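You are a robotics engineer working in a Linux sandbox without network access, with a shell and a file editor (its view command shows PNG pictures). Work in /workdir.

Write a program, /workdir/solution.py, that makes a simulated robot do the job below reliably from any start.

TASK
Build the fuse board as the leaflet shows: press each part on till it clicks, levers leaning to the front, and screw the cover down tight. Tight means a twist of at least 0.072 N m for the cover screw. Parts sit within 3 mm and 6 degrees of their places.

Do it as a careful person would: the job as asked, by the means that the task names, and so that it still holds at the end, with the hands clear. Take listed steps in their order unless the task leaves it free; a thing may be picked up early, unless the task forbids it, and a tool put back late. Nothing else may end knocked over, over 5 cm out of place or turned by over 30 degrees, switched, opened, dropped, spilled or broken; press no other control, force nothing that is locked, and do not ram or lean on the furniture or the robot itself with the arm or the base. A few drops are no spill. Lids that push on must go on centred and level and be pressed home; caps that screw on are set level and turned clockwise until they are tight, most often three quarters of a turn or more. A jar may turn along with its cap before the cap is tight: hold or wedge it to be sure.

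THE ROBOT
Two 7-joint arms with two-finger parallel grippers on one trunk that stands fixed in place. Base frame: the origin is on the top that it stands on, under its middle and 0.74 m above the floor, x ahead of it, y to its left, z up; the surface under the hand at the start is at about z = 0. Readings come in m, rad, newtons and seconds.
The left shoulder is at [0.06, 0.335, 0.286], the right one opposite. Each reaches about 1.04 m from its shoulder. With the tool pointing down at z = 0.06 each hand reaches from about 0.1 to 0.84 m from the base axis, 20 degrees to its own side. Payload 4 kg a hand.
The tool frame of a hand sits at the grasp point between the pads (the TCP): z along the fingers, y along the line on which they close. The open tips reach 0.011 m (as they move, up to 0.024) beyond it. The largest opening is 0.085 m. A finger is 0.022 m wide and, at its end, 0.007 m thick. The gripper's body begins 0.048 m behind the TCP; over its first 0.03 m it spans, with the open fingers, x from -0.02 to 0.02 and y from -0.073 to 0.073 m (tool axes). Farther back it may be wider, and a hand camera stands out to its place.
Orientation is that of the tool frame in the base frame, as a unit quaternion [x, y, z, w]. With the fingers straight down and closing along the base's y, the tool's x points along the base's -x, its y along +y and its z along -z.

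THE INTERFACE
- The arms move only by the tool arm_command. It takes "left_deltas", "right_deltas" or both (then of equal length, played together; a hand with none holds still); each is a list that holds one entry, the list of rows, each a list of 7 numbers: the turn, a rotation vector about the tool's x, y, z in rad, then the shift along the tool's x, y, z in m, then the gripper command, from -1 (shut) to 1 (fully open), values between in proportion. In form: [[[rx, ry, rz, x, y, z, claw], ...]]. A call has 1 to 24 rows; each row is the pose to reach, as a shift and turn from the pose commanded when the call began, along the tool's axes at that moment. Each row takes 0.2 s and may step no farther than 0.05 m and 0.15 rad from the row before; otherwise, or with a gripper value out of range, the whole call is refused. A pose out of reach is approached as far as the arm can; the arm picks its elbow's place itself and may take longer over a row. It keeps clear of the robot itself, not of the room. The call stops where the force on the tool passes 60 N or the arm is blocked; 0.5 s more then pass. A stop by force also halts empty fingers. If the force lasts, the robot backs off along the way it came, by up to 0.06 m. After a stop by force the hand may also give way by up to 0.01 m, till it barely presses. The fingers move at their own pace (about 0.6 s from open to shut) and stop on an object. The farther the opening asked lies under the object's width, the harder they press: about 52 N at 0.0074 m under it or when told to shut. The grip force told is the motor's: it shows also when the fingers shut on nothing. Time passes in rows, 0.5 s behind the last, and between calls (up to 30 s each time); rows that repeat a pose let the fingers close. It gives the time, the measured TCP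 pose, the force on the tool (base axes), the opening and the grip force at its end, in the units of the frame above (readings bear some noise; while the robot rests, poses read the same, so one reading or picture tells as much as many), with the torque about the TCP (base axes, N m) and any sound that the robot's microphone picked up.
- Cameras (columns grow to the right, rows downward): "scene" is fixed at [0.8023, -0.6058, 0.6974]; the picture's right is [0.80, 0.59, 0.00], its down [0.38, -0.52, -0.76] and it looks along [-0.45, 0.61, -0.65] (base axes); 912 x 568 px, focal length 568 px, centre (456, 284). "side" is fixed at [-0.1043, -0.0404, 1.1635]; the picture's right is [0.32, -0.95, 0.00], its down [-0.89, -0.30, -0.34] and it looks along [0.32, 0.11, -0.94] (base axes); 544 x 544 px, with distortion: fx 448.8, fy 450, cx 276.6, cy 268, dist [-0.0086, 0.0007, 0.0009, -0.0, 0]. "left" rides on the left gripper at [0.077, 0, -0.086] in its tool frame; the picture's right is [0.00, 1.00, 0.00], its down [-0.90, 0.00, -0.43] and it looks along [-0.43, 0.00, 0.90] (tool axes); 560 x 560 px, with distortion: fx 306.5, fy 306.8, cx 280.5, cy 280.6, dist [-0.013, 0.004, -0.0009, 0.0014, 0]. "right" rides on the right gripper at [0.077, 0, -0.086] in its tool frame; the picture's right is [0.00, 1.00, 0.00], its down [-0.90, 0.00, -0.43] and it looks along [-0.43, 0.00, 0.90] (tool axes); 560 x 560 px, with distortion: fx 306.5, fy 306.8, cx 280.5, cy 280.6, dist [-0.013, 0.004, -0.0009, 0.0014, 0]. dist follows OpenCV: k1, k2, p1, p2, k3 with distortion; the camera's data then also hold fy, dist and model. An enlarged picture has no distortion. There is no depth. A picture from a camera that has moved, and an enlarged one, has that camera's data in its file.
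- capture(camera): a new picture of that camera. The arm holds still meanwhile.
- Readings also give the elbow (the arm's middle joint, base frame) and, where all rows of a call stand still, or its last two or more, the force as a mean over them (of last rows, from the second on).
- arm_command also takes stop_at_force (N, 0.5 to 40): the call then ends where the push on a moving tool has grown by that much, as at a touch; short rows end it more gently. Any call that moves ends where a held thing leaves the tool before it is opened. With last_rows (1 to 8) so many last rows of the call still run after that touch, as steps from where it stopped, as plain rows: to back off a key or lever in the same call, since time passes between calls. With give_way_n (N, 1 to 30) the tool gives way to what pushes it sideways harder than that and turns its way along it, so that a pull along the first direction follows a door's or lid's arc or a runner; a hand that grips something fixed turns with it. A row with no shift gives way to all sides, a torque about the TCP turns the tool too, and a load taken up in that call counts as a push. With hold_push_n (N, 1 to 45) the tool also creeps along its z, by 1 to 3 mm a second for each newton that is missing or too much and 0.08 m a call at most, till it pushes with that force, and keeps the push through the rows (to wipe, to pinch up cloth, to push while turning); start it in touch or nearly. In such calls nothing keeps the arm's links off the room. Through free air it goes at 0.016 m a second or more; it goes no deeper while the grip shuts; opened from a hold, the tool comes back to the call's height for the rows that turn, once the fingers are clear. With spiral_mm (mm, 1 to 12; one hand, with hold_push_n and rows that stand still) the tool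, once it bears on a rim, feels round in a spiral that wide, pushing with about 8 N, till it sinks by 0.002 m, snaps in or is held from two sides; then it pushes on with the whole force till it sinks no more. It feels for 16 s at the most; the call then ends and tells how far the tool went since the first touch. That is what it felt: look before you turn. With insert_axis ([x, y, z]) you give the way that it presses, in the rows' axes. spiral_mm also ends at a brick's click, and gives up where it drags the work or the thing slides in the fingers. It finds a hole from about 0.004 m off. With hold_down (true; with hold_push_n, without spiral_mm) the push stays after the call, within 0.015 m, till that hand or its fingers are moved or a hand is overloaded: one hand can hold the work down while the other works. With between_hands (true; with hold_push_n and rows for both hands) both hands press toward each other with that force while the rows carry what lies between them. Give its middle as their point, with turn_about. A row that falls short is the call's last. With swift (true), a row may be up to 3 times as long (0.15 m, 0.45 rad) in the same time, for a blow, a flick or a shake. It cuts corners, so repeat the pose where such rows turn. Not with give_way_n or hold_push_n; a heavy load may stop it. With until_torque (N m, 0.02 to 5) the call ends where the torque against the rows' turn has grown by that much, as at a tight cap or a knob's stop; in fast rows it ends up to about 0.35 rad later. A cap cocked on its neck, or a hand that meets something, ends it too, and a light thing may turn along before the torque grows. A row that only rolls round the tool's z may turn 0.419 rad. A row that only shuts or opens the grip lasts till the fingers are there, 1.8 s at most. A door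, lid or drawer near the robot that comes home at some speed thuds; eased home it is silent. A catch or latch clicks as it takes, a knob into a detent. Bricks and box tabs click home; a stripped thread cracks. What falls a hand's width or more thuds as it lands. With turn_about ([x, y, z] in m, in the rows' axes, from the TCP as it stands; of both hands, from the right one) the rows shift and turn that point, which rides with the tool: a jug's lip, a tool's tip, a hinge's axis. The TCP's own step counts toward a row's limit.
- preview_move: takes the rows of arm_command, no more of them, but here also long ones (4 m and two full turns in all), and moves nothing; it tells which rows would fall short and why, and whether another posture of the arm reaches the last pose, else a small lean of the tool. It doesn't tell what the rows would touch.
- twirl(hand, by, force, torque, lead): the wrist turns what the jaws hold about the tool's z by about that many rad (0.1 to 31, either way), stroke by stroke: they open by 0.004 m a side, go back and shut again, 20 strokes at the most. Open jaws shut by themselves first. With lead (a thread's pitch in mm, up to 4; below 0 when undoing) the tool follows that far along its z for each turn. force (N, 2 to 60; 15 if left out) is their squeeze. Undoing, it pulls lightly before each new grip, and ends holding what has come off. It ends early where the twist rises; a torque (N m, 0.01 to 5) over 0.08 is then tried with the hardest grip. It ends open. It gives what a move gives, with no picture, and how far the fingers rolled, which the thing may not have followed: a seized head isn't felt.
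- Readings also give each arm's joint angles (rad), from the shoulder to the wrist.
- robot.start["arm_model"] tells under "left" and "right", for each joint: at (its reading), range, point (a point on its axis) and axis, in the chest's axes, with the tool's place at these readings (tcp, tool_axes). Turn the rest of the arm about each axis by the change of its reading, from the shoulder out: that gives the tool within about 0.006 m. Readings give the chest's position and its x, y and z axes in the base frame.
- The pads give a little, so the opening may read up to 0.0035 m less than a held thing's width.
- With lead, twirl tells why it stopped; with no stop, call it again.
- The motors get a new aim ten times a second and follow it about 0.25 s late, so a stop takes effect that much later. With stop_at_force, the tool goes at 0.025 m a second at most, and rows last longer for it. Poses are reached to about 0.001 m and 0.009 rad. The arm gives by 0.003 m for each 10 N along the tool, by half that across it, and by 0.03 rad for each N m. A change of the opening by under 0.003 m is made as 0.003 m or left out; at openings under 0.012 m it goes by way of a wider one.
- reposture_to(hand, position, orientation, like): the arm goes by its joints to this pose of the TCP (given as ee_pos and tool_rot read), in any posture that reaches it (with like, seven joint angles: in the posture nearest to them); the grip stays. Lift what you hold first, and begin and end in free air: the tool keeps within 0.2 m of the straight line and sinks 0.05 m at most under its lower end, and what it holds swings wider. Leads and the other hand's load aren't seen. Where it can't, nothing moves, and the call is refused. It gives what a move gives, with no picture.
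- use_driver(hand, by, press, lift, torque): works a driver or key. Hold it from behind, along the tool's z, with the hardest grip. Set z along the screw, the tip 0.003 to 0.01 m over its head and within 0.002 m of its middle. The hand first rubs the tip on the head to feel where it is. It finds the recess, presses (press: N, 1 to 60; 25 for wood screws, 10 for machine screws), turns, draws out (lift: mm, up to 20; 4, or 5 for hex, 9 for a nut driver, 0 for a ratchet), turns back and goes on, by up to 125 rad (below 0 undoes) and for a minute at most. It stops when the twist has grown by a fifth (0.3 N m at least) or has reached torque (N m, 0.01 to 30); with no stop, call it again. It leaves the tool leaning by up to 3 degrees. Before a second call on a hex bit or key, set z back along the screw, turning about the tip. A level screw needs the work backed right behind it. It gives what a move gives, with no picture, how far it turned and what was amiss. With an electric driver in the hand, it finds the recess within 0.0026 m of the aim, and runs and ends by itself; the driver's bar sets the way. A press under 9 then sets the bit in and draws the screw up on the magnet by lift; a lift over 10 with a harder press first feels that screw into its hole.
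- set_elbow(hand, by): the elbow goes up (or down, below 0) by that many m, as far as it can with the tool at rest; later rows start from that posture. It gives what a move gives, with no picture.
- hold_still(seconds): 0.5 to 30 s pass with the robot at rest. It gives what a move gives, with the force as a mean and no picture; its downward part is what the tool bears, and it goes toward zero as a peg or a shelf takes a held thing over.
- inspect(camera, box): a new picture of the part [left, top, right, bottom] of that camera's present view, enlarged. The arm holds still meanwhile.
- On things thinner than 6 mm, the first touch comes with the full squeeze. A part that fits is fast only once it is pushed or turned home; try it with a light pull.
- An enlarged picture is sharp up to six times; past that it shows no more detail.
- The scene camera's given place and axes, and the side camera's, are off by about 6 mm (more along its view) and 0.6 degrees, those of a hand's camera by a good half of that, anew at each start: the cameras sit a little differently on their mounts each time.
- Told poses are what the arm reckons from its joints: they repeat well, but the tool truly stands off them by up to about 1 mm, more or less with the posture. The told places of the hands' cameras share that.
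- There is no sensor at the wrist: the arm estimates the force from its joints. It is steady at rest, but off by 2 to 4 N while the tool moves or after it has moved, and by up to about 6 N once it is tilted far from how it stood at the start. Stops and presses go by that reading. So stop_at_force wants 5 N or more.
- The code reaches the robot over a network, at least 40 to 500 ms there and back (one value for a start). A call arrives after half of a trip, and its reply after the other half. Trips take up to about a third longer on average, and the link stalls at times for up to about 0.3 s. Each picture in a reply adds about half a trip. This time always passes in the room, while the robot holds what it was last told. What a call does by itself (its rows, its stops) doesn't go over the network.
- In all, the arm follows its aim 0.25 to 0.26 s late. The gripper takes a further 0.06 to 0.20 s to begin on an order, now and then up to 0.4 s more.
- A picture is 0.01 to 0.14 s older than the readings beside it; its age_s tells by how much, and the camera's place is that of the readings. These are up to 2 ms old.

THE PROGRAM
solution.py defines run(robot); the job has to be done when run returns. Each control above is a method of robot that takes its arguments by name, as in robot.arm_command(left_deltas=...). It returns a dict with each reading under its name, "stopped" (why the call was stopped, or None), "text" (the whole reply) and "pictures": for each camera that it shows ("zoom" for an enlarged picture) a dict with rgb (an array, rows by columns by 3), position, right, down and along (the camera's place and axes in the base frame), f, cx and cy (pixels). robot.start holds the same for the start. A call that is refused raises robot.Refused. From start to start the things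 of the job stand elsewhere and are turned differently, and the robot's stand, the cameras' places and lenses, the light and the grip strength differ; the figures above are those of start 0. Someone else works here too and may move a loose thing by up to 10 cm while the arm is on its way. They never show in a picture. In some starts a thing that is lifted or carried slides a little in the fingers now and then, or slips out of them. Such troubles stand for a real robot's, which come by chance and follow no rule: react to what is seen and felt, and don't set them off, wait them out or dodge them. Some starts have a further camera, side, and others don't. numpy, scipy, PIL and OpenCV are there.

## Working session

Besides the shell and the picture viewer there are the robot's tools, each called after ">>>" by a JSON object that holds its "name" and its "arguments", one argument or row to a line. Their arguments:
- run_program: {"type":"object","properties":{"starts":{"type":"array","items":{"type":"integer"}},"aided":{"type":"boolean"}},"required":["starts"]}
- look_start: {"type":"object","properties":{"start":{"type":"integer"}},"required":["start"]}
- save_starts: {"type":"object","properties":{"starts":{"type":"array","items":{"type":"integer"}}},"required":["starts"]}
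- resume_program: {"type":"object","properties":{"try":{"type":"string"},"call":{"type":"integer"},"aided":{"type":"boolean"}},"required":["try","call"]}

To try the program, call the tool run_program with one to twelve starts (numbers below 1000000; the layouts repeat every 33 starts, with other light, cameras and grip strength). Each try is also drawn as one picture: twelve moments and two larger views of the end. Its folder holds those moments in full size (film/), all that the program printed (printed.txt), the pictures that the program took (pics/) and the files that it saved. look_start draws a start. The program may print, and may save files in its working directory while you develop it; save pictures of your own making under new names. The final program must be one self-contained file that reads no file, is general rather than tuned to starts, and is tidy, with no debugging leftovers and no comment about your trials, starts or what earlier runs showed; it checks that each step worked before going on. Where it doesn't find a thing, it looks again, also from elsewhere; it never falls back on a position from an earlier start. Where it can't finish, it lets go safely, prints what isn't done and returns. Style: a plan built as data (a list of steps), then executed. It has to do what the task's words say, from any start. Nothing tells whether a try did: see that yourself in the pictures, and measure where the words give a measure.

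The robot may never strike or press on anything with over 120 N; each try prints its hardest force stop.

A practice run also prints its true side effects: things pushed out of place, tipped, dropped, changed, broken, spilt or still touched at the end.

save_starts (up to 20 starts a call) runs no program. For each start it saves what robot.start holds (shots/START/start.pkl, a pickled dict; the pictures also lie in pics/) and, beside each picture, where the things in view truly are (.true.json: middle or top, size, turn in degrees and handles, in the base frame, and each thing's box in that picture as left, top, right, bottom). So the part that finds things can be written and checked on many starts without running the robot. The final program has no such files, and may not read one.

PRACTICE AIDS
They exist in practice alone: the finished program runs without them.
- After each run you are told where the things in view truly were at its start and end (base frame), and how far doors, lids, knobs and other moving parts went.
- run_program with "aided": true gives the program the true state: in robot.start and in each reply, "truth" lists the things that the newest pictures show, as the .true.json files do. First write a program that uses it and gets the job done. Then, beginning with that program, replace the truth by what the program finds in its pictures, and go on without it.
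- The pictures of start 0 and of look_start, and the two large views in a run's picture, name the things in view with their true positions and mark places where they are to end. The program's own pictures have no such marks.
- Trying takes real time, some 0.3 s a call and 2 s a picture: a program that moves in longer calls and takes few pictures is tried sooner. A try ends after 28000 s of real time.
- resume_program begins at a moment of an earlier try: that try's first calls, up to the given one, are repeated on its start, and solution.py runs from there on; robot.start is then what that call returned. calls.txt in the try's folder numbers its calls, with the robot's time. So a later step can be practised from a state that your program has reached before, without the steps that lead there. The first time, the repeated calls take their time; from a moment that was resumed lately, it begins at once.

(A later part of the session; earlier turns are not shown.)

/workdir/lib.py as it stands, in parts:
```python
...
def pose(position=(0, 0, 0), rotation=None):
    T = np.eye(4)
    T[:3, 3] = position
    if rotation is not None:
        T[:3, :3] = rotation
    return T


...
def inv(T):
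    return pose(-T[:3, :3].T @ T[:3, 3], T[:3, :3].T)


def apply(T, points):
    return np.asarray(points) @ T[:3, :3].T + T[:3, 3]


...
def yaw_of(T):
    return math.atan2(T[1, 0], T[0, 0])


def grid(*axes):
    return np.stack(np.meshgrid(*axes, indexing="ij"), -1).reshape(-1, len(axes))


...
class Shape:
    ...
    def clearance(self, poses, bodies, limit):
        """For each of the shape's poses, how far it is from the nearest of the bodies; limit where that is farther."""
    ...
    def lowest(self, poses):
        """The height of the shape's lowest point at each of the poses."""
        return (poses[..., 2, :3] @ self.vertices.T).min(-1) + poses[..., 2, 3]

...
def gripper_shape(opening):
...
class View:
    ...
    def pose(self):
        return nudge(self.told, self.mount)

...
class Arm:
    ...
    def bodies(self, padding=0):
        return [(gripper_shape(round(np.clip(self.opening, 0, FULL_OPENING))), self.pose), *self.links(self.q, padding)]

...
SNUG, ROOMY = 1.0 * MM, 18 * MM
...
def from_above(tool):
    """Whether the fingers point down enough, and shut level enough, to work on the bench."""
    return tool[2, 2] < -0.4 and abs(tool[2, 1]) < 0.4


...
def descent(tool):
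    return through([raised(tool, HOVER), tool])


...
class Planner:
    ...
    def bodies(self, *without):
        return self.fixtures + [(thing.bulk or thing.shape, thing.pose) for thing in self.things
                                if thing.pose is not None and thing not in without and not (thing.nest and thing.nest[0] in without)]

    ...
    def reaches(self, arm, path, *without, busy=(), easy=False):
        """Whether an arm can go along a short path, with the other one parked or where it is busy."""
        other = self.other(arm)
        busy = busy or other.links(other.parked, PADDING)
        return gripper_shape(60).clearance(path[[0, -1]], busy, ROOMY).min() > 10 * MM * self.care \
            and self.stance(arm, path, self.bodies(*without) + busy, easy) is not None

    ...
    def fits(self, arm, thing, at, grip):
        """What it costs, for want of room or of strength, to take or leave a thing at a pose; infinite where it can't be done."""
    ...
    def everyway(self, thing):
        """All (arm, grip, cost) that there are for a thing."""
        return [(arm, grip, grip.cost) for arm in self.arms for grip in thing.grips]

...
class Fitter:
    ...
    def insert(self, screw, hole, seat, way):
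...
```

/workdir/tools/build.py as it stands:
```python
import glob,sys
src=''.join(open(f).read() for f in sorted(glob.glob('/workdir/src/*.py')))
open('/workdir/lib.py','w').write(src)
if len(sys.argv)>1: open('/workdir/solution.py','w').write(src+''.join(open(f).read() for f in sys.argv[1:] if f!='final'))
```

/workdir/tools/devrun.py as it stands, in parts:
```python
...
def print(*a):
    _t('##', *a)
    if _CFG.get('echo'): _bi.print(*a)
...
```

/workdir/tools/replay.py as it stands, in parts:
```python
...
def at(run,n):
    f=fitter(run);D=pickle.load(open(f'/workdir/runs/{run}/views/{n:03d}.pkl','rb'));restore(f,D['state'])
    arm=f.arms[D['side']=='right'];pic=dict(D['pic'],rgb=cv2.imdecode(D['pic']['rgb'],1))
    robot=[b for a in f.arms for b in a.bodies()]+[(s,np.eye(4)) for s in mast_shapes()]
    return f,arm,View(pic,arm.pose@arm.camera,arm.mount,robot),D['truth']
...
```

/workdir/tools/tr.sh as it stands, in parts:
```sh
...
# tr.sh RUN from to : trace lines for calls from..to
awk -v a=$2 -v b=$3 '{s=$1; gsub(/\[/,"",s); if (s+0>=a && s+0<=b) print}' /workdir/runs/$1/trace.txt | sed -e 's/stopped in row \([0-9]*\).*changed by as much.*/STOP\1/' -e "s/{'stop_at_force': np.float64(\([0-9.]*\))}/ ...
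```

View /workdir/runs/072_start458/film.png

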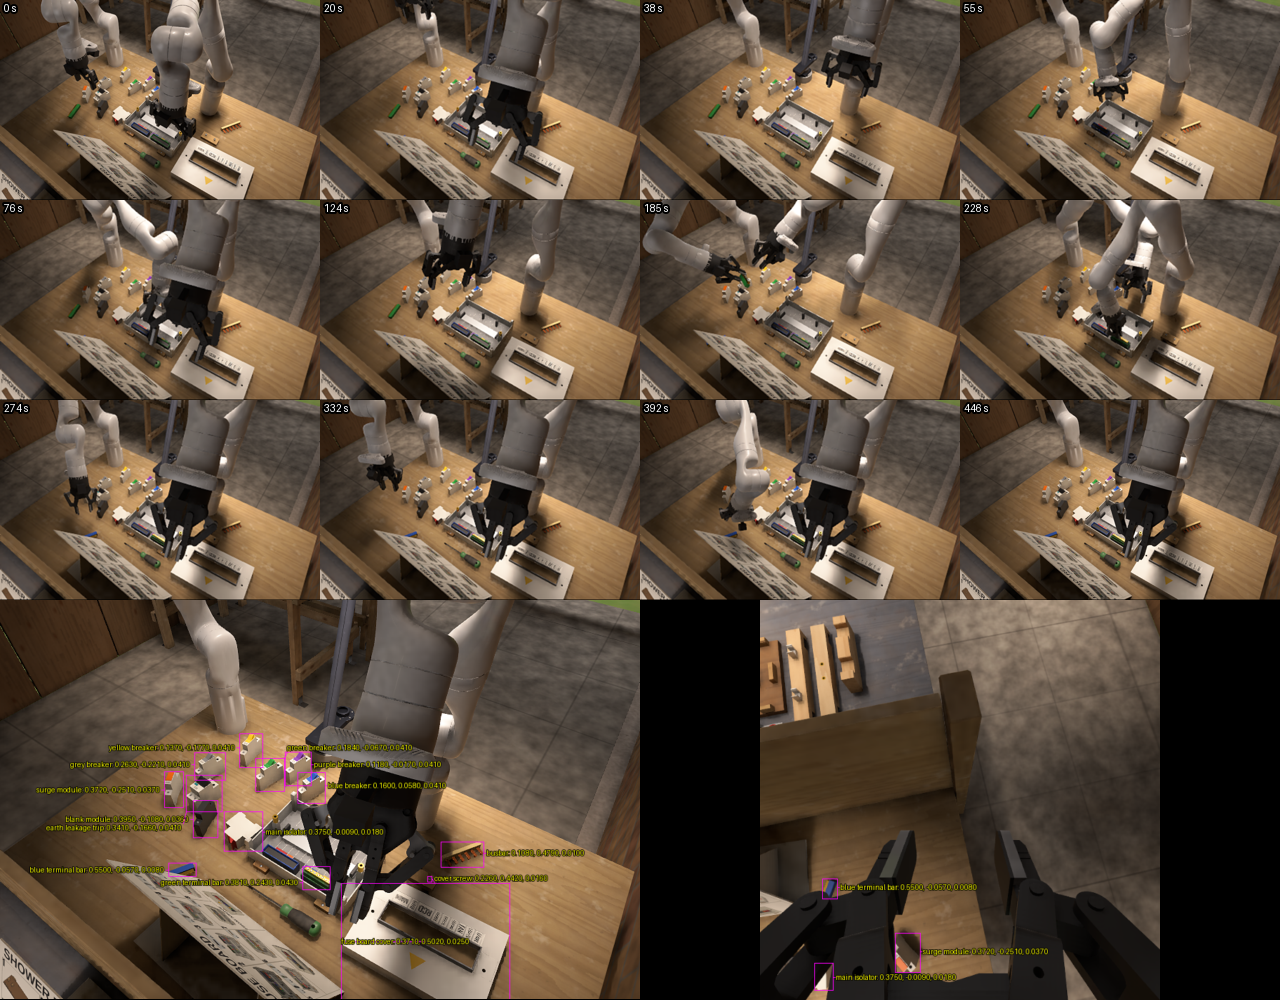

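```bash
cd /workdir && cat src/e_things.py src/c_shapes.py src/c_shapes_robot.py
```

```text
# ---------------------------------------------------------------- the things, how they lie and how they can be held

UPRIGHT = np.eye(4)
HALF_TURN = turn(Z * math.pi)
ROUND = [turn(Z * angle * DEG) for angle in range(0, 360, 15)]


@dataclass
class Grip:
    pose: np.ndarray                # the tool in the frame of the thing
    width: int                      # mm between the pads when they hold
    ready: int                      # mm between them before and after
    cost: float


@dataclass(eq=False)
class Thing:
    name: str
    shape: Shape
    rests: list                     # the ways in which it usually lies on the bench
    grips: list = field(default_factory=list)
    tumbles: list = ()              # the ways in which it may lie after a fall
    badge: str = None               # the colour that tells it from its likes
    bulk: Shape = None              # what to keep clear of, where that is more than its shape
    mass: float = 0.0               # kg, where it matters
    pose: np.ndarray = None
    loose: bool = True
    part: bool = True               # of the fuse board, so that it needn't stay where it is
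    seen: Sighting = None           # how it was last found on the bench
    home: np.ndarray = None         # where it lay when it was first picked up
    nest: tuple = None              # the thing in which it stands, and its pose in that
    sockets: tuple = ()             # poses in which it stands if it falls into a hole, or into its place

    @cached_property
    def templates(self):
        return [Template(self.shape, rest, self.badge) for rest in (*self.rests, *self.tumbles)]

    def template_at(self, at):
        """The template for the way up and the height that the thing has at a pose, or None."""
        alike = (template for template in self.templates if at[2, :3] @ template.rest[2, :3] > 0.9)
        return min(alike, key=lambda template: abs(at[2, 3] - template.rest[2, 3]), default=None)

    def reversed(self, at):
        """A pose with front and back swapped."""
        return at @ pose(self.shape.middle) @ HALF_TURN @ pose(-self.shape.middle)

    @property
    def small(self):
        return self.shape.radius < SMALL

    @property
    def middle(self):
        return apply(self.pose, self.shape.middle)


def grips(tip, closing, approach, leans, width, spare, cost=0.0):
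    """Grips whose fingertips reach down to tip (mm), leaning both ways about the closing axis, the camera on either side."""
    found = []
    for lean, k in itertools.product(sorted({*leans, *(-lean for lean in leans)}), (1, -1)):
        z = spin(closing, lean * DEG) @ approach
        aside = z - (z @ approach) * approach
        place = tip + 12 * aside - 9.5 * np.linalg.norm(aside) * approach - fingertip(width) * z
        found.append(Grip(pose(place * MM, np.column_stack([np.cross(k * closing, z), k * closing, z])),
                          width, width + spare, cost + (lean / 50) ** 2))
    return found


def lying(shape, axis, degrees):
    """The pose of a shape that is tipped about an axis and lies on the bench, its middle over the origin."""
    tipped = turn(axis * degrees * DEG) @ pose(-shape.middle)
    return raised(tipped, -shape.lowest(tipped))


def module(name, colour):
    shape, width = module_shape(colour), SLOTS[colour][1]
    nose = [grip for x in (0, -6, 6) for grip in grips((x, 0, 52.5), Y, -Z, range(0, 91, 15), 45, 15, abs(x) / 20)]
    sides = [grip for approach in spin(X, np.arange(8) * 45 * DEG) @ Z
             for grip in grips((0, 0, 36) + 5 * approach, X, approach, (0,), width * PITCH, 15, 1.5)]
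    ends = [grip for y in (-35, 35) for k in (-1, 1) for grip in grips((k * (shape.high[0] / MM - 4), y, 25), Z, k * X, (0,), 50, 15, 2.5)]
    flat, endwise = ([lying(shape, axis, k * 90) for k in (-1, 1)] for axis in (Y, X))
    rests, tumbles = ([UPRIGHT, *flat], endwise) if width > 1 else ([UPRIGHT], flat + endwise)
    return Thing(name, shape, rests, nose + sides + ends, tumbles, colour)


def bar(name, colour):
    shape = bar_shape(colour)
    brass = [grip for x in (0, -8, 8, -16, 16) for grip in grips((x, 0, 18.3), Y, -Z, (0, 15), 9, 20, abs(x) / 30)]
    side = [grip for x in (-28, 28) for k in (-1, 1) for grip in grips((x, -5.5 * k, 12.2), Z, -k * Y, (0, 20, 40), 25, 20)]
    base = [grip for x in (-26, 26) for grip in grips((x, 0, 11), Y, Z, (0, 20), 16, 18, 1)]
    return Thing(name, shape, [lying(shape, X, 90)], brass + side + base, [UPRIGHT, lying(shape, X, 180)], colour)


def busbar():
    shape = busbar_shape()
    top = [grip for x in (0, -18, 18) for grip in grips((x, -9.85, 11), Y, -Z, (0, 15, 30, 42, 53, 62), 10, 10, abs(x) / 20)]
    edge = [grip for x in (-36, 36) for grip in grips((x, -12.5, 9.5), Z, -Y, (0, 20), 19, 16, 1)]
    under = [grip for x in (-36, 36) for grip in grips((x, -9.85, 6.5), Y, Z, (0, 20), 10, 10, 1)]
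    return Thing("busbar", shape, [UPRIGHT], top + edge + under, [lying(shape, X, 90), lying(shape, X, 180)])


def cover():
    rim = [grip for x in (0, -20, 20) for grip in grips((x, RAIL_Y, 39), Y, -Z, range(0, 61, 15), 56, 18, abs(x) / 20)]
    return Thing("cover", cover_shape(), [UPRIGHT], rim, mass=0.42)


def screw(name, holder, x):
    """It goes in held by its head. After a fall it is first stood on its tip; one that stands on its head is laid down for that."""
    shape = screw_shape()
    head = [replace(grip, pose=spun @ grip.pose) for spun in ROUND[:12] for grip in grips((0, 0, 14), Y, -Z, (0, 15, 30, 45), 9, 13)]
    raising = [grip for spare in (13, 5) for grip in grips((-2.5, 0, 18), Y, -X, (55, 65), 9, spare, -spare / 13) if grip.pose[2, 2] < 0]
    laying = [grip for grip in grips((-1.5, 0, 4), Y, -X, (35, 45, 55), 5, 13, 4) if grip.pose[2, 2] > 0]
    shifting = grips((-1.8, 0, 14), Y, -X, (0, 25), 9, 6, 2) + grips((-0.5, 0, 11), Z, -X, (0, 25), 20, 8, 3)
    ways_up = UPRIGHT, lying(shape, -Y, 83), lying(shape, X, 180)
    poses = [raised(way_up, height * MM) for height in (0, HOLDER_TOP, COVER_TOP) for way_up in ways_up]
    return Thing(name, shape, poses[:2], head + raising + laying + shifting, poses[2:], nest=(holder, shift(x * MM, 0, 6 * MM)))


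def driver():
    across = [replace(grip, pose=turn(Z * roll * DEG) @ grip.pose) for roll in (0, -10, 10, -20, 20)
              for grip in grips((abs(roll) / 4 - 8, 0, 116), Y, -X, (0, 20, 40), 26, 11, abs(roll) / 25)]
    behind = grips((0, 0, 148), Y, -Z, (0,), 33, 22)
    rest = shift(z=11.5 * MM) @ turn(-Y * 86 * DEG) @ shift(z=-102 * MM)
    return Thing("screwdriver", driver_shape(), [rest], across + behind, part=False)


# ---------------------------------------------------------------- the shapes of the things, in mm

PITCH = 18
RAIL_Y = -10
SCREW_X = 123
HOLDER_X, HOLDER_TOP = 22, 15
COVER_TOP = 77                      # when it is on the box
TRAY_X, TRAY_Y = 58, 66
SLOTS = {"dark": (-90, 1), "green": (-72, 1), "yellow": (-54, 1), "grey": (-36, 1), "blue": (-18, 1),
         "purple": (0, 1), "black": (27, 2), "orange": (54, 1), "red": (81, 2)}


def box_shape():
    """The open box: x to the right, y to the back, the origin on the bench between the two screw posts."""
    solids = [block("grey", both(140), both(95), (0, 5)), block("", both(105), both(17.4, RAIL_Y), (14, 15))]
    for k, tray in ((-1, "green"), (1, "blue")):
        x = k * TRAY_X
        solids += [block("", both(140), (k * 95, k * 92), (0, 46.3)), block("", (k * 140, k * 137), both(95), (0, 46.3)),
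                   hull("dark", block("", (k * 100, k * 107), both(17.4, RAIL_Y), (5, 29)),
                        block("", (k * 101.3, k * 107), both(17.4, RAIL_Y), (5, 31))),
                   block("dark", both(47.7, x), both(11.7, TRAY_Y), (0, 30.5)),
                   block("", both(7, k * SCREW_X), both(7), (0, 56)),
                   rod("brass", k * SCREW_X, 0, 7, (56, 74), 12), rod("", k * SCREW_X, 0, 3.3, (60, 74.05), 8)]
        for j in (-1, 1):
            solids += [block(tray, both(47.7, x), (TRAY_Y + j * 11.7, TRAY_Y + j * 9), (30.5, 36.3)),
                       block(tray, (x + j * 47.7, x + j * 45), both(11.7, TRAY_Y), (30.5, 36.3)),
                       hull("", block("", (k * 140, k * 128), (j * 95, j * 83), (0, 70.5)),
                            block("", (k * 137, k * 131), (j * 92, j * 86), (0, 74)))]
    solids += [block("dark", both(4.8, x), both(5.8, -62), (0, 51.5)) for x in (-67, 13)]
    solids += [block(colour, both(width * PITCH / 2 - 0.7, x), (33, 51), (0, 5.1)) for colour, (x, width) in SLOTS.items()]
    solids += [block("line", both(0.5, (i - 5.5) * PITCH), (-85, 33), (0, 5.05)) for i in range(12)]
    return Shape(solids)


def module_shape(colour):
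    """A module that stands on its feet, its lever leaning to -y."""
    width = SLOTS[colour][1]
    half, body = width * PITCH / 2 - 0.2, "dark" if colour == "dark" else "white"
    solids = [block(body, both(half), both(41), (6, 50)), block(body, both(half), both(22.5), (6, 72))]
    for k in (-1, 1):
        solids.append(hull(body, block("", both(half), (k * 17.8, k * 41), (3, 7)),
                           block("", both(half - 1.2), (k * 20.4, k * 39.9), (0, 3))))
    for x in (np.arange(width) - (width - 1) / 2) * PITCH:
        solids += [rod("hole", x, -31, 3.9, (40, 50.05), 8), rod("steel", x, 32, 3.1, (40, 50.3), 8)]
    if colour == "orange":
        solids.append(block(colour, both(half - 1.1), (-20.7, 10.9), (70, 74.3)))
    elif colour != "dark":
        solids += [block(colour, both(half - 0.9), (-21.6, 11 if colour != "black" else 1), (70, 72.2)),
                   prism(colour, both(half - 2), [(-12, 72), (1, 72), (-17, 82), (-12, 82)])]
    return Shape(solids)


def bar_shape(colour):
    return Shape([hull(colour, block("", both(44), both(8), (1.2, 16)), block("", both(42.8), both(6.8), (0, 1))),
                  block("brass", both(41), both(4.6), (5, 24)), *(rod("steel", x, 0, 3.1, (20, 24.7), 8) for x in range(-35, 36, 10))])


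def busbar_shape():
    solids = [block("cream", both(54), (-14.7, -5), (0, 19))]
    for x in (np.arange(6) - 2.5) * PITCH:
        solids += [block("copper", both(3.5, x), (-6, 14.5), (7.5, 9)), rod("copper", x, 11, 2.3, (0, 8), 6)]
    return Shape(solids)


def cover_shape():
    solids = [block("", both(99.4), (-74, -40), (35, 37.1)),
              ("yellow", np.array([(x, y, z) for x, y in ((-17.7, 42), (17.7, 42), (0, 73)) for z in (35, 37.1)]) * MM)]
    for k in (-1, 1):
        solids += [block("white", both(144.5), (k * 99.5, RAIL_Y + k * 26), (34, 37)),
                   block("white", (k * 144.5, k * 102.5), both(99.5), (34, 37)),
                   block("white", (k * 144.5, k * 141.5), both(99.5), (0, 37)),
                   block("white", both(144.5), (k * 99.5, k * 96.5), (0, 37)),
                   block("", both(103.6), (RAIL_Y + k * 24.9, RAIL_Y + k * 27.8), (37, 50)),
                   block("", (k * 103.6, k * 101.3), both(27.8, RAIL_Y), (37, 50)),
                   rod("hole", k * SCREW_X, 0, 3.4, (35, 37.05), 12)]
    return Shape(solids)


def screw_shape():
    return Shape([rod("metal", 0, 0, 2.45, (0, 16), 12), rod("metal", 0, 0, (4.4, 4.4, 3.5), (15.5, 18.2, 20), 16)])


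def disc_shape(radius):
    return Shape([rod("", 0, 0, radius, (-0.1, 0), 16)])


def holder_shape(screws=()):
    """The wooden block in which the screws wait, with their heads as marks."""
    return Shape([block("timber", both(40), both(18), (0, HOLDER_TOP)), *(rod("steel", x, 0, 4.5, (23, 26), 8) for x in screws)])


def driver_shape():
    """The screwdriver, from its tip up along z."""
    handle = [rod("green", 0, 0, (8.5, 12.9, 12.9), (102, 105.5, 127), 20), rod("dark", 0, 0, (12.9, 16.2, 16.7), (127, 146, 188), 20),
              rod("green", 0, 0, (16.7, 16.1, 13, 7), (188, 197.5, 202.5, 204.5), 20)]
    return Shape([rod("hole", 0, 0, (0.6, 2.9, 2.9), (0, 3, 13.5), 8), rod("metal", 0, 0, 3, (13.5, 103), 12),
                  *((colour, points * (0.95, 1, 1)) for colour, points in handle)])


def leaflet_shape():
    """The leaning card with its lower edge on the x axis."""
    return Shape([prism("paper", both(210), [(0, 0), (1, 0), (153, 265), (154, 265)])])


def leaflet_bulk():
    """The card together with the stand behind it."""
    return Shape([prism("", both(212), [(-2, 0), (195, 0), (151, 267), (195, 267)])])


# ---------------------------------------------------------------- the robot's own shape, in mm

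CAMERA = np.array([0.077, 0, -0.086])
FULL_OPENING = 85


def fingertip(opening):
    """How far the fingertips reach beyond the tool's origin at an opening."""
    return math.sqrt(57.5 ** 2 - (opening / 2 - 5.7) ** 2) - 33


@cache
def gripper_shape(opening):
    tip, half = fingertip(opening), opening / 2
    solids = [block("", both(20), both(37), (-85, -48)), rod("", 0, 0, 39, (-150, -80), 8),
              block("", (-58, -30), both(22), (-118, -83)), block("", (30, 96), both(22), (-116, -88)),
              block("", (0, 86), both(46), (-182, -142))]
    for k in (-1, 1):
        solids += [hull("", block("", both(11), (k * half, k * (half + 7)), (tip - 37.5, tip - 2)),
                        block("", both(9), (k * half, k * (half + 7)), (tip - 2, tip))),
                   hull("", block("", both(7.5), (k * (half + 6), k * (half + 13.5)), (tip - 9, tip - 6)),
                        block("", both(7.5), (k * (half + 6), k * (half + 15.5)), (tip - 40, tip - 38))),
                   hull("", block("", both(15), (k * (half + 6), k * (half + 36)), (tip - 50, tip - 38)),
                        block("", both(16), (k * 30, k * (62 + 11 * opening / FULL_OPENING)), (-80, -64))),
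                   hull("", block("", both(19.5), (k * (half + 2), k * (half + 22)), (tip - 52, tip - 40)),
                        block("", both(19.5), (k * 8, k * 25), (-70, -60)))]
    return Shape(solids)


def mast_shapes():
    """The camera mast that stands between the arms."""
    return [Shape([rod("", 0, 0, (53, 53, 45), (0, 45, 85), 12)]),
            Shape([block("", (-110, 66), both(31), (70, 112)), hull("", rod("", -25, 0, 24, (100,), 8), rod("", -190, 0, 24, (1100,), 8))])]


def link_shapes(chain, padding):
    """The foot, upper arm, forearm and wrist of an arm that stands upright."""
    x, y, heights = *chain.points[3, :2] / MM, chain.points[:, 2] / MM
    spans = ((52, 0, heights[1] + 48), (56, heights[1] + 48, heights[3] + 48), (52, heights[3] - 48, heights[5] + 38),
             (44, heights[5] - 38, heights[6]))
    return [Shape([rod("", x, y, radius + padding, (low, high), 8)]) for radius, low, high in spans]
```

```bash
cd /workdir && cat > tools/d458.py <<'EOF'
import sys; sys.path.insert(0,'tools')
from replay import *
f,arm,v,T=at('072_start458',38); P=f.planner; t=f.things['blue bar']; L=f.things['leaflet']
print('leaflet',L.pose[:3,3]*1000,math.degrees(yaw_of(L.pose)), T['leaflet'])
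print('bar in leaflet frame',apply(inv(L.pose),apply(t.pose,grid(*zip(t.shape.low,t.shape.high))))*1000)
for care in (1,.4):
  P.care=care
  for a,g,c in P.everyway(t):
    tool=t.pose@g.pose
    if not from_above(tool): continue
    wide,shut,path=gripper_shape(g.ready),gripper_shape(g.width),descent(tool)
    rooms={getattr(b,'name',i):wide.clearance(path,[bb],ROOMY).min()*1000 for i,bb in enumerate(P.bodies(t)) for b in [next((x for x in P.things if x.pose is bb[1]),None)]}
    if a.side=='right' and care==1: print(a.side,g.width,g.ready,(g.pose[:3,3]*1000).round(),tool[:3,2].round(2),tool[:3,0].round(2),'low %.1f'%(min(shut.lowest(tool),wide.lowest(tool))*1000),{k:round(r,1) for k,r in rooms.items() if r<17.9},P.reaches(a,path,t),P.fits(a,t,t.pose,g))
EOF
python tools/d458.py
```

```text
leaflet [533.82 205.3    0.  ] -93.18111652628765 {'name': 'leaflet', 'centre': [0.631, 0.202, 0.133], 'size': [0.42, 0.193, 0.265], 'yaw': -93.0, 'tilt': 0, 'foot_top_z': [0.0, 0.265]}Traceback (most recent call last):
  File "/workdir/tools/d458.py", line 5, in <module>
    print('bar in leaflet frame',apply(inv(L.pose),apply(t.pose,grid(*zip(t.shape.low,t.shape.high))))*1000)
                                                   ~~~~~^^^^^^^^^^^^^^^^^^^^^^^^^^^^^^^^^^^^^^^^^^^^^
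  File "/workdir/lib.py", line 55, in apply
    return np.asarray(points) @ T[:3, :3].T + T[:3, 3]
                                ~^^^^^^^^
TypeError: 'NoneType' object is not subscriptable
```

```bash
cd /workdir && python tools/build.py && python tools/build.py tools/devrun.py && sed -i "s/at('072_start458',38); P=f.planner; t=f.things\['blue bar'\]/at('072_start458',39); P=f.planner; t=f.things['blue bar']/" tools/d458.py && python tools/d458.py
```

```text
leaflet [533.82 205.3    0.  ] -93.18111652628765 {'name': 'leaflet', 'centre': [0.631, 0.202, 0.133], 'size': [0.42, 0.193, 0.265], 'yaw': -93.0, 'tilt': 0, 'foot_top_z': [0.0, 0.265]}
bar in leaflet frame [[290.71  64.55   0.  ]
 [268.53  75.42   0.  ]
 [290.71  64.55  16.  ]
 [268.53  75.42  16.  ]
 [252.   -14.48   0.  ]
 [229.82  -3.61   0.  ]
 [252.   -14.48  16.  ]
 [229.82  -3.61  16.  ]]
right 25 45 [-20.  19.  12.] [ 0.56 -0.31 -0.77] [-0.67  0.37 -0.64] low 2.8 {'leaflet': np.float64(-15.0)} True inf
right 25 45 [-20.  19.  12.] [ 0.56 -0.31 -0.77] [ 0.67 -0.37  0.64] low 2.8 {'leaflet': np.float64(-15.0)} True inf
right 25 45 [-24.  20.  12.] [ 0.3  -0.17 -0.94] [-0.82  0.46 -0.34] low 2.7 {'leaflet': np.float64(-12.9)} True inf
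right 25 45 [-24.  20.  12.] [ 0.3  -0.17 -0.94] [ 0.82 -0.46  0.34] low 2.7 {'leaflet': np.float64(-12.9)} True inf
right 25 45 [-28.  19.  12.] [ 0.  0. -1.] [-0.87  0.49  0.  ] low 2.5 {'leaflet': np.float64(-7.2)} True inf
right 25 45 [-28.  19.  12.] [ 0.  0. -1.] [ 0.87 -0.49  0.  ] low 2.5 {'leaflet': np.float64(-7.2)} True inf
right 25 45 [-32.  20.  12.] [-0.3   0.17 -0.94] [-0.82  0.46  0.34] low 2.7 {'leaflet': np.float64(4.6)} False inf
right 25 45 [-32.  20.  12.] [-0.3   0.17 -0.94] [ 0.82 -0.46 -0.34] low 2.7 {'leaflet': np.float64(4.6)} False inf
right 25 45 [-36.  19.  12.] [-0.56  0.31 -0.77] [-0.67  0.37  0.64] low 2.8 {'leaflet': np.float64(11.1)} False inf
right 25 45 [-36.  19.  12.] [-0.56  0.31 -0.77] [ 0.67 -0.37 -0.64] low 2.8 {'leaflet': np.float64(11.1)} False inf
right 25 45 [36. 19. 12.] [ 0.56 -0.31 -0.77] [-0.67  0.37 -0.64] low 2.8 {'box': np.float64(-5.2), 'leaflet': np.float64(-1.6), 'isolator': np.float64(-2.8), 'blank': np.float64(15.8)} True inf
right 25 45 [36. 19. 12.] [ 0.56 -0.31 -0.77] [ 0.67 -0.37  0.64] low 2.8 {'box': np.float64(15.0), 'leaflet': np.float64(-1.6), 'isolator': np.float64(17.8), 'blank': np.float64(15.8)} True inf
right 25 45 [32. 20. 12.] [ 0.3  -0.17 -0.94] [-0.82  0.46 -0.34] low 2.7 {'box': np.float64(16.0), 'leaflet': np.float64(-8.0)} True inf
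right 25 45 [32. 20. 12.] [ 0.3  -0.17 -0.94] [ 0.82 -0.46  0.34] low 2.7 {'leaflet': np.float64(-8.0)} True inf
right 25 45 [28. 19. 12.] [ 0.  0. -1.] [-0.87  0.49  0.  ] low 2.5 {'leaflet': np.float64(-12.5)} True inf
right 25 45 [28. 19. 12.] [ 0.  0. -1.] [ 0.87 -0.49  0.  ] low 2.5 {'leaflet': np.float64(-12.5)} True inf
right 25 45 [24. 20. 12.] [-0.3   0.17 -0.94] [-0.82  0.46  0.34] low 2.7 {'leaflet': np.float64(-11.8)} True inf
right 25 45 [24. 20. 12.] [-0.3   0.17 -0.94] [ 0.82 -0.46 -0.34] low 2.7 {'leaflet': np.float64(-11.8)} True inf
right 25 45 [20. 19. 12.] [-0.56  0.31 -0.77] [-0.67  0.37  0.64] low 2.8 {'leaflet': np.float64(-11.9)} False inf
right 25 45 [20. 19. 12.] [-0.56  0.31 -0.77] [ 0.67 -0.37 -0.64] low 2.8 {'leaflet': np.float64(-11.9)} False inf
```

```bash
cd /workdir && sed -n '/STEP 8/,/STEP 9/p' runs/072_start460/trace.txt | cut -c1-250 | head -60; grep -c "" runs/0[5-7]*/trace.txt | wc -l; grep -H "## .*\(left the tool\|no longer held\|shut to\|limit at\)" runs/0[5-7]*/trace.txt | sed 's/runs.//; s/.trace.txt//; s/stopped in row//; s/the commanded.*//' | cut -c1-170
```

```text
[428 734s] ## STEP 8 press on the grey breaker
[429 737s]   r mv 11  [437.7 -96.  338.4] F [-1.6  0.7  0.6] op 52.1 g 0.0 q [ 0.1  0.1 -0.6  1.7  0.2  1.1 -0.1]
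[430 741s]   r mv 12  [ 621.9 -447.   536.3] F [-1.8 -0.6 -1.4] op 52.1 g 0.1 q [-0.3  0.3 -0.2  1.   0.1  1.3 -0. ]
[431 744s]   l mv 12  [240.8 -50.3 121.2] F [-2.4  0.2  0.5] op 60.0 g 0.0 q [ 0.8  0.6 -0.4  1.7  0.2  1.   0.2]
[432 746s]   l mv 6  [  59.3 -136.2  135.1] F [-0.5 -0.9  1.7] op 60.0 g 0.1
[432 746s]   approach 0.3s ('left', 45, 0.0, 0)
[433 746s]   look left 93
[433 746s]   find 0.3s grey breaker:0.59@[  58.9 -135.5   41. ]
[434 747s]   l mv 1  [  58.9 -135.5  134.2] F [-1.4 -0.1  0.9] op 60.0 g 0.1
[435 751s]   l mv 15 {'stop_at_force': 9} [  59.2 -135.    74.3] F [-1.3 -0.6  1.4] op 60.0 g 0.0
[436 753s]   l mv 2  [  59.3 -135.2   74.8] F [-0.7 -0.7  1.5] op 44.9 g 60.3
[437 754s]   l mv 5  [  59.2 -135.7  135.6] F [-2.5 -0.5 -0.5] op 44.9 g 60.4
[438 754s]   look left 94
[438 754s]   in hand 0.2s grey breaker support 0.73 [ 0.5 -0.  -0.9] [-0.2 -0.2  0.1]
[439 759s]   l mv 17  [254.2 -15.5 134.8] F [-0.7 -0.4 -0.5] op 44.9 g 61.2 q [ 0.6  0.5 -0.6  1.9  0.4  0.8  1.2]
[440 759s]   look left 95
[440 759s]   in hand 0.1s grey breaker support 0.77 [ 0.2 -0.  -0.6] [-0.3 -0.4 -0.1]
[441 760s]   l mv 1  [255.1 -14.7 135.6] F [-0.6  0.4 -0.1] op 44.9 g 60.5
[442 764s]   l mv 14 {'stop_at_force': 9} [254.5 -15.4  80.9] F [-1.4 -0.2  1. ] op 44.9 g 60.1
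[443 766s]   l mv 8 {'stop_at_force': 5} [254.8 -15.5  75.5] F [-1.3  0.1  2.5] op 44.9 g 60.3 stopped in row 8 (left hand): the force on the tool changed by as much as was asked; the commanded pose now lies on the row's line, as far along as the too
[444 767s]   l mv 2  [254.8 -15.5  75.4] F [-1.3 -0.3  1.9] op 60.0 g 0.1
[445 769s]   l mv 4  [255.5 -15.6 135.7] F [-1.2  0.1  1.8] op 60.0 g 0.0
[446 769s]   look left 96
[446 769s]   find 0.4s grey breaker:0.66@[256.3 -15.1  41. ]
[447 772s]   l mv 11  [440.1 216.1 335.9] F [-1.1  0.8  0.8] op 60.0 g 0.0 q [-0.1 -0.  -0.3  1.9 -0.2  0.9  1.1]
[448 775s]   l mv 12  [622.9 447.1 536.3] F [-2.3  0.3  1.7] op 60.0 g 0.0 q [-0.2  0.3 -0.1  1.   0.   1.3 -0. ]
[449 779s]   r mv 11  [ 388.8 -166.   276.1] F [-1.5  0.7  0.9] op 60.0 g 0.0 q [ 0.1  0.1 -0.5  1.9  0.2  1.  -0.4]
[450 781s]   r mv 7  [260.8 -12.  135.4] F [-0.5  0.4  1.2] op 60.0 g 0.0 q [ 0.5  0.5 -0.6  2.   0.4  0.8 -0.9]
[450 781s]   approach 0.1s ('right', 45, 0.3, 0)
[451 781s]   look right 97
[451 781s]   find 0.4s grey breaker:0.62@[255.5 -13.8  41. ]
[452 782s]   r mv 1  [261.3 -10.6 135.1] F [-0.8  1.7  1.5] op 60.0 g 0.0
[453 786s]   r mv 16 {'stop_at_force': 9} [260.6 -11.2  73.5] F [-1.6  1.5 -1.1] op 60.0 g 0.0
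[454 788s]   r mv 2  [260.7 -11.3  73.8] F [-0.6 -0.2 -1. ] op 44.9 g 61.0
[455 789s]   r mv 5  [261.2 -11.2  94.8] F [0.9 0.1 0.1] op 46.3 g 0.1 stops so far: 1, the hardest at 60 N stopped in row 4 (right hand): the force on the tool passed its limit at 60 N (the readings are from after the stop); the commanded pose is no
[455 789s] ##   the grey breaker wasn't lifted: stopped in row 4 (right hand): the force on the tool passed its limit at 60 N (the readings are from after the stop); the commanded pose is now the measured one
[456 790s]   l mv 2  [622.7 447.  536.5] F [-2.2  0.1  1.6] op 60.0 g 0.1 stops so far: 1, the hardest at 60 N
[457 792s]   r mv 2  [262.7 -12.5  99.3] F [ 1.3 -3.8  9.4] op 13.7 g 60.7 stops so far: 1, the hardest at 60 N
[458 793s]   r mv 19 {'stop_at_force': 6} [263.6 -12.7 104.5] F [ 1.3 -2.2 12.1] op 10.8 g 61.6 stops so far: 1, the hardest at 60 N stopped in row 3 (right hand): the force on the tool changed by as much as was asked; the commanded pose now lies on 
[459 795s]   r mv 2  [264.  -12.5 104.2] F [-1.  -0.7 -0.7] op 85.2 g 0.0 stops so far: 1, the hardest at 60 N
[460 797s]   r mv 4  [261.9 -13.4 158.6] F [-0.9  0.1 -0.1] op 85.2 g 0.0 stops so far: 1, the hardest at 60 N
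[461 798s]   r mv 2  [261.9 -13.4 158.6] F [-1.1  0.2 -0.1] op 85.2 g 0.2 stops so far: 1, the hardest at 60 N
[462 802s]   r mv 15  [296.4 -15.3 246.7] F [ 0.4 -0.2 -1. ] op 85.2 g 0.1 q [ 0.1  0.5 -1.1  1.7  0.4  1.2  0.7] stops so far: 1, the hardest at 60 N
[463 805s]   r mv 10  [324.2 -17.5 272.7] F [-1.8 -0.6  0.3] op 85.2 g 0.2 q [ 0.   0.7 -1.4  1.5  0.6  1.5  1.7] stops so far: 1, the hardest at 60 N
[464 805s]   look right 98
[464 805s]   find 0.5s grey breaker:0.60@[255.2  -7.8  41. ]
[465 808s]   r mv 12  [310.    4.6 234.5] F [ 1.6  0.1 -0.8] op 85.2 g 0.1 q [ 0.5  0.7 -0.8  1.3  0.4  1.6  0.4] stops so far: 1, the hardest at 60 N
[466 810s]   r mv 6  [304.6  12.3 218. ] F [ 0.4 -0.6 -1.5] op 85.2 g 0.0 stops so far: 1, the hardest at 60 N
[467 810s]   look right 99
[467 810s]   find 1.1s grey breaker:0.65@[254.9  -8.5  41. ]
[468 815s]   r mv 12  [286.9   6.6 161.9] F [-0.1  2.2  0.3] op 60.5 g 0.1 q [ 0.3  0.8 -1.1  1.7  0.6  1.3  1. ] stops so far: 1, the hardest at 60 N
[469 818s]   r mv 10  [260.3  -5.2 134.5] F [ 1.7 -0.3 -0.8] op 60.5 g 0.0 q [ 0.2  0.9 -1.3  1.9  0.9  1.2  1.7] stops so far: 1, the hardest at 60 N
[469 818s]   approach 0.3s ('right', 45, 0.3, 0)
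[470 818s]   look right 100
[470 818s]   find 0.3s grey breaker:0.67@[254.6  -7.8  41. ]
[471 819s]   r mv 1  [260.4  -5.2 134.5] F [ 1.3 -0.3 -0.9] op 60.5 g 0.1 stops so far: 1, the hardest at 60 N
[472 823s]   r mv 16 {'stop_at_force': 9} [260.   -4.2  74.8] F [ 0.1 -0.6  1.1] op 60.5 g 0.1 stops so far: 1, the hardest at 60 N
[473 824s]   r mv 2  [260.1  -4.3  74.7] F [-0.8  0.4  1.1] op 44.9 g 60.7 stops so far: 1, the hardest at 60 N
[474 826s]   r mv 5  [260.1  -4.8 135.4] F [ 0.4  0.9 -2.6] op 44.9 g 60.2 stops so far: 1, the hardest at 60 N
[475 826s]   look right 101
124
052_start204:[244 520s] ##   the surge module wasn't lifted:  5 (left hand): the held thing left the tool; 
052_start206:[240 492s] ##   the surge module wasn't lifted:  5 (right hand): the held thing left the tool; 
052_start206:[520 979s] ##   the green breaker wasn't lifted:  5 (right hand): the held thing left the tool; 
052_start209:[180 371s] ##   the isolator wasn't lifted:  5 (right hand): the held thing left the tool; 
052_start209:[261 513s] ##   the surge module wasn't lifted:  5 (right hand): the held thing left the tool; 
052_start312:[513 860s] ##   the yellow breaker wasn't lifted:  5 (right hand): the held thing left the tool; 
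053_start1:[248 695s] ##   the busbar wasn't lifted:  5 (right hand): the held thing left the tool; 
053_start1:[616 1739s] ##   the busbar wasn't lifted:  5 (right hand): the held thing left the tool; 
053_start1:[1265 3592s] ##   the busbar wasn't lifted:  5 (left hand): the held thing left the tool; 
053_start7:[319 874s] ##   the busbar wasn't lifted:  4 (left hand): the held thing left the tool; 
053_start7:[334 921s] ##   the busbar wasn't lifted:  5 (left hand): the held thing left the tool; 
053_start7:[932 2653s] ##   the busbar wasn't lifted:  5 (left hand): the held thing left the tool; 
054_start1:[270 720s] ##   the fingers shut to 0 mm at the second screw
055_start1:[133 316s] ##   the fingers shut to 0 mm at the second screw
055_start1:[146 346s] ##   the fingers shut to 0 mm at the second screw
055_start1:[163 386s] ##   the fingers shut to 0 mm at the second screw
055_start1:[184 438s] ##   the fingers shut to 0 mm at the second screw
055_start1:[228 551s] ##   the fingers shut to 0 mm at the second screw
055_start1:[252 606s] ##   the fingers shut to 0 mm at the second screw
055_start10:[156 374s] ##   the fingers shut to 0 mm at the first screw
055_start10:[215 506s] ##   the fingers shut to 0 mm at the first screw
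055_start10:[272 633s] ##   the fingers shut to 0 mm at the first screw
055_start10:[297 692s] ##   the fingers shut to 0 mm at the first screw
055_start10:[318 743s] ##   the fingers shut to 0 mm at the first screw
055_start10:[342 799s] ##   the fingers shut to 0 mm at the first screw
055_start10:[360 838s] ##   the fingers shut to 0 mm at the first screw
055_start10:[378 876s] ##   the fingers shut to 0 mm at the first screw
055_start10:[396 913s] ##   the fingers shut to 0 mm at the first screw
055_start3:[213 524s] ##   the fingers shut to 0 mm at the first screw
055_start5:[150 370s] ##   the fingers shut to 0 mm at the first screw
055_start5:[167 435s] ##   the fingers shut to 0 mm at the first screw
055_start5:[215 597s] ##   the fingers shut to 4 mm at the first screw
055_start5:[256 730s] ##   the fingers shut to 0 mm at the first screw
058_start8:[172 439s] ##   the right arm was stopped:  6 (right hand): the held thing left the tool; 
059_start412:[286 532s] ##   the purple breaker wasn't lifted:  4 (right hand): the held thing left the tool; 
059_start412:[672 1113s] ##   the busbar wasn't lifted:  5 (left hand): the held thing left the tool; 
059_start418:[305 616s] ##   the purple breaker wasn't lifted:  5 (right hand): the held thing left the tool; 
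059_start418:[774 1422s] ##   the screwdriver wasn't lifted:  5 (right hand): the held thing left the tool; 
059_start420:[367 646s] ##   the purple breaker wasn't lifted:  5 (right hand): the held thing left the tool; 
059_start420:[416 717s] ##   the blue breaker wasn't lifted:  5 (right hand): the held thing left the tool; 
060_start421:[478 927s] ##   the yellow breaker wasn't lifted:  4 (left hand): the held thing left the tool; 
060_start422:[402 719s] ##   the grey breaker wasn't lifted:  4 (left hand): the held thing left the tool; 
060_start422:[520 914s] ##   the green breaker wasn't lifted:  5 (right hand): the held thing left the tool; 
060_start424:[220 456s] ##   the right arm was stopped:  4 (right hand): the held thing left the tool; 
060_start424:[430 812s] ##   the purple breaker wasn't lifted:  5 (left hand): the held thing left the tool; 
060_start425:[232 517s] ##   the surge module wasn't lifted:  5 (right hand): the held thing left the tool; 
060_start426:[647 1058s] ##   the fingers shut to 0 mm at the busbar
060_start427:[494 958s] ##   the yellow breaker wasn't lifted:  5 (left hand): the held thing left the tool; 
060_start427:[802 1527s] ##   the first screw wasn't lifted:  5 (right hand): the held thing left the tool; 
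060_start429:[56 172s] ##   the green bar wasn't lifted:  5 (right hand): the held thing left the tool; 
060_start429:[362 715s] ##   the blue breaker wasn't lifted:  5 (right hand): the held thing left the tool; 
060_start430:[127 293s] ##   the fingers shut to 0 mm at the blue bar
062_start12:[65 200s] ##   the fingers shut to 0 mm at the green bar
062_start14:[478 861s] ##   the yellow breaker wasn't lifted:  5 (left hand): the held thing left the tool; 
063_start434:[444 863s] ##   the grey breaker wasn't lifted:  4 (left hand): the held thing left the tool; 
063_start434:[540 1029s] ##   the left arm was stopped:  5 (left hand): the held thing left the tool; 
063_start434:[782 1475s] ##   the second screw is no longer held as it was
063_start435:[630 1146s] ##   the fingers shut to 0 mm at the busbar
063_start8:[195 465s] ##   the isolator wasn't lifted:  5 (left hand): the held thing left the tool; 
068_start441:[470 946s] ##   the blue breaker wasn't lifted:  5 (right hand): the held thing left the tool; 
068_start441:[782 1500s] ##   the first screw wasn't lifted:  4 (right hand): the held thing left the tool; 
068_start444:[384 710s] ##   the blue breaker wasn't lifted:  5 (right hand): the held thing left the tool; 
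068_start445:[401 688s] ##   the right arm was stopped:  4 (right hand): the held thing left the tool; 
068_start446:[646 1129s] ##   the fingers shut to 0 mm at the busbar
072_start453:[124 277s] ##   the fingers shut to 0 mm at the blue bar
072_start458:[113 274s] ##   the fingers shut to 0 mm at the blue bar
072_start459:[152 351s] ##   the isolator wasn't lifted:  5 (right hand): the held thing left the tool; 
072_start459:[206 451s] ##   the right arm was stopped:  12 (right hand): the held thing left the tool; 
072_start460:[455 789s] ##   the grey breaker wasn't lifted:  4 (right hand): the force on the tool passed its limit at 60 N (the readings are from after the stop); 
072_start460:[738 1263s] ##   the fingers shut to 0 mm at the busbar
072_start461:[212 446s] ##   the surge module wasn't lifted:  4 (right hand): the held thing left the tool; 
072_start461:[716 1272s] ##   the second screw is no longer held as it was
072_start464:[577 1060s] ##   the busbar wasn't lifted:  5 (right hand): the held thing left the tool; 
072_start464:[599 1110s] ##   the busbar wasn't lifted:  5 (right hand): the held thing left the tool; 
```

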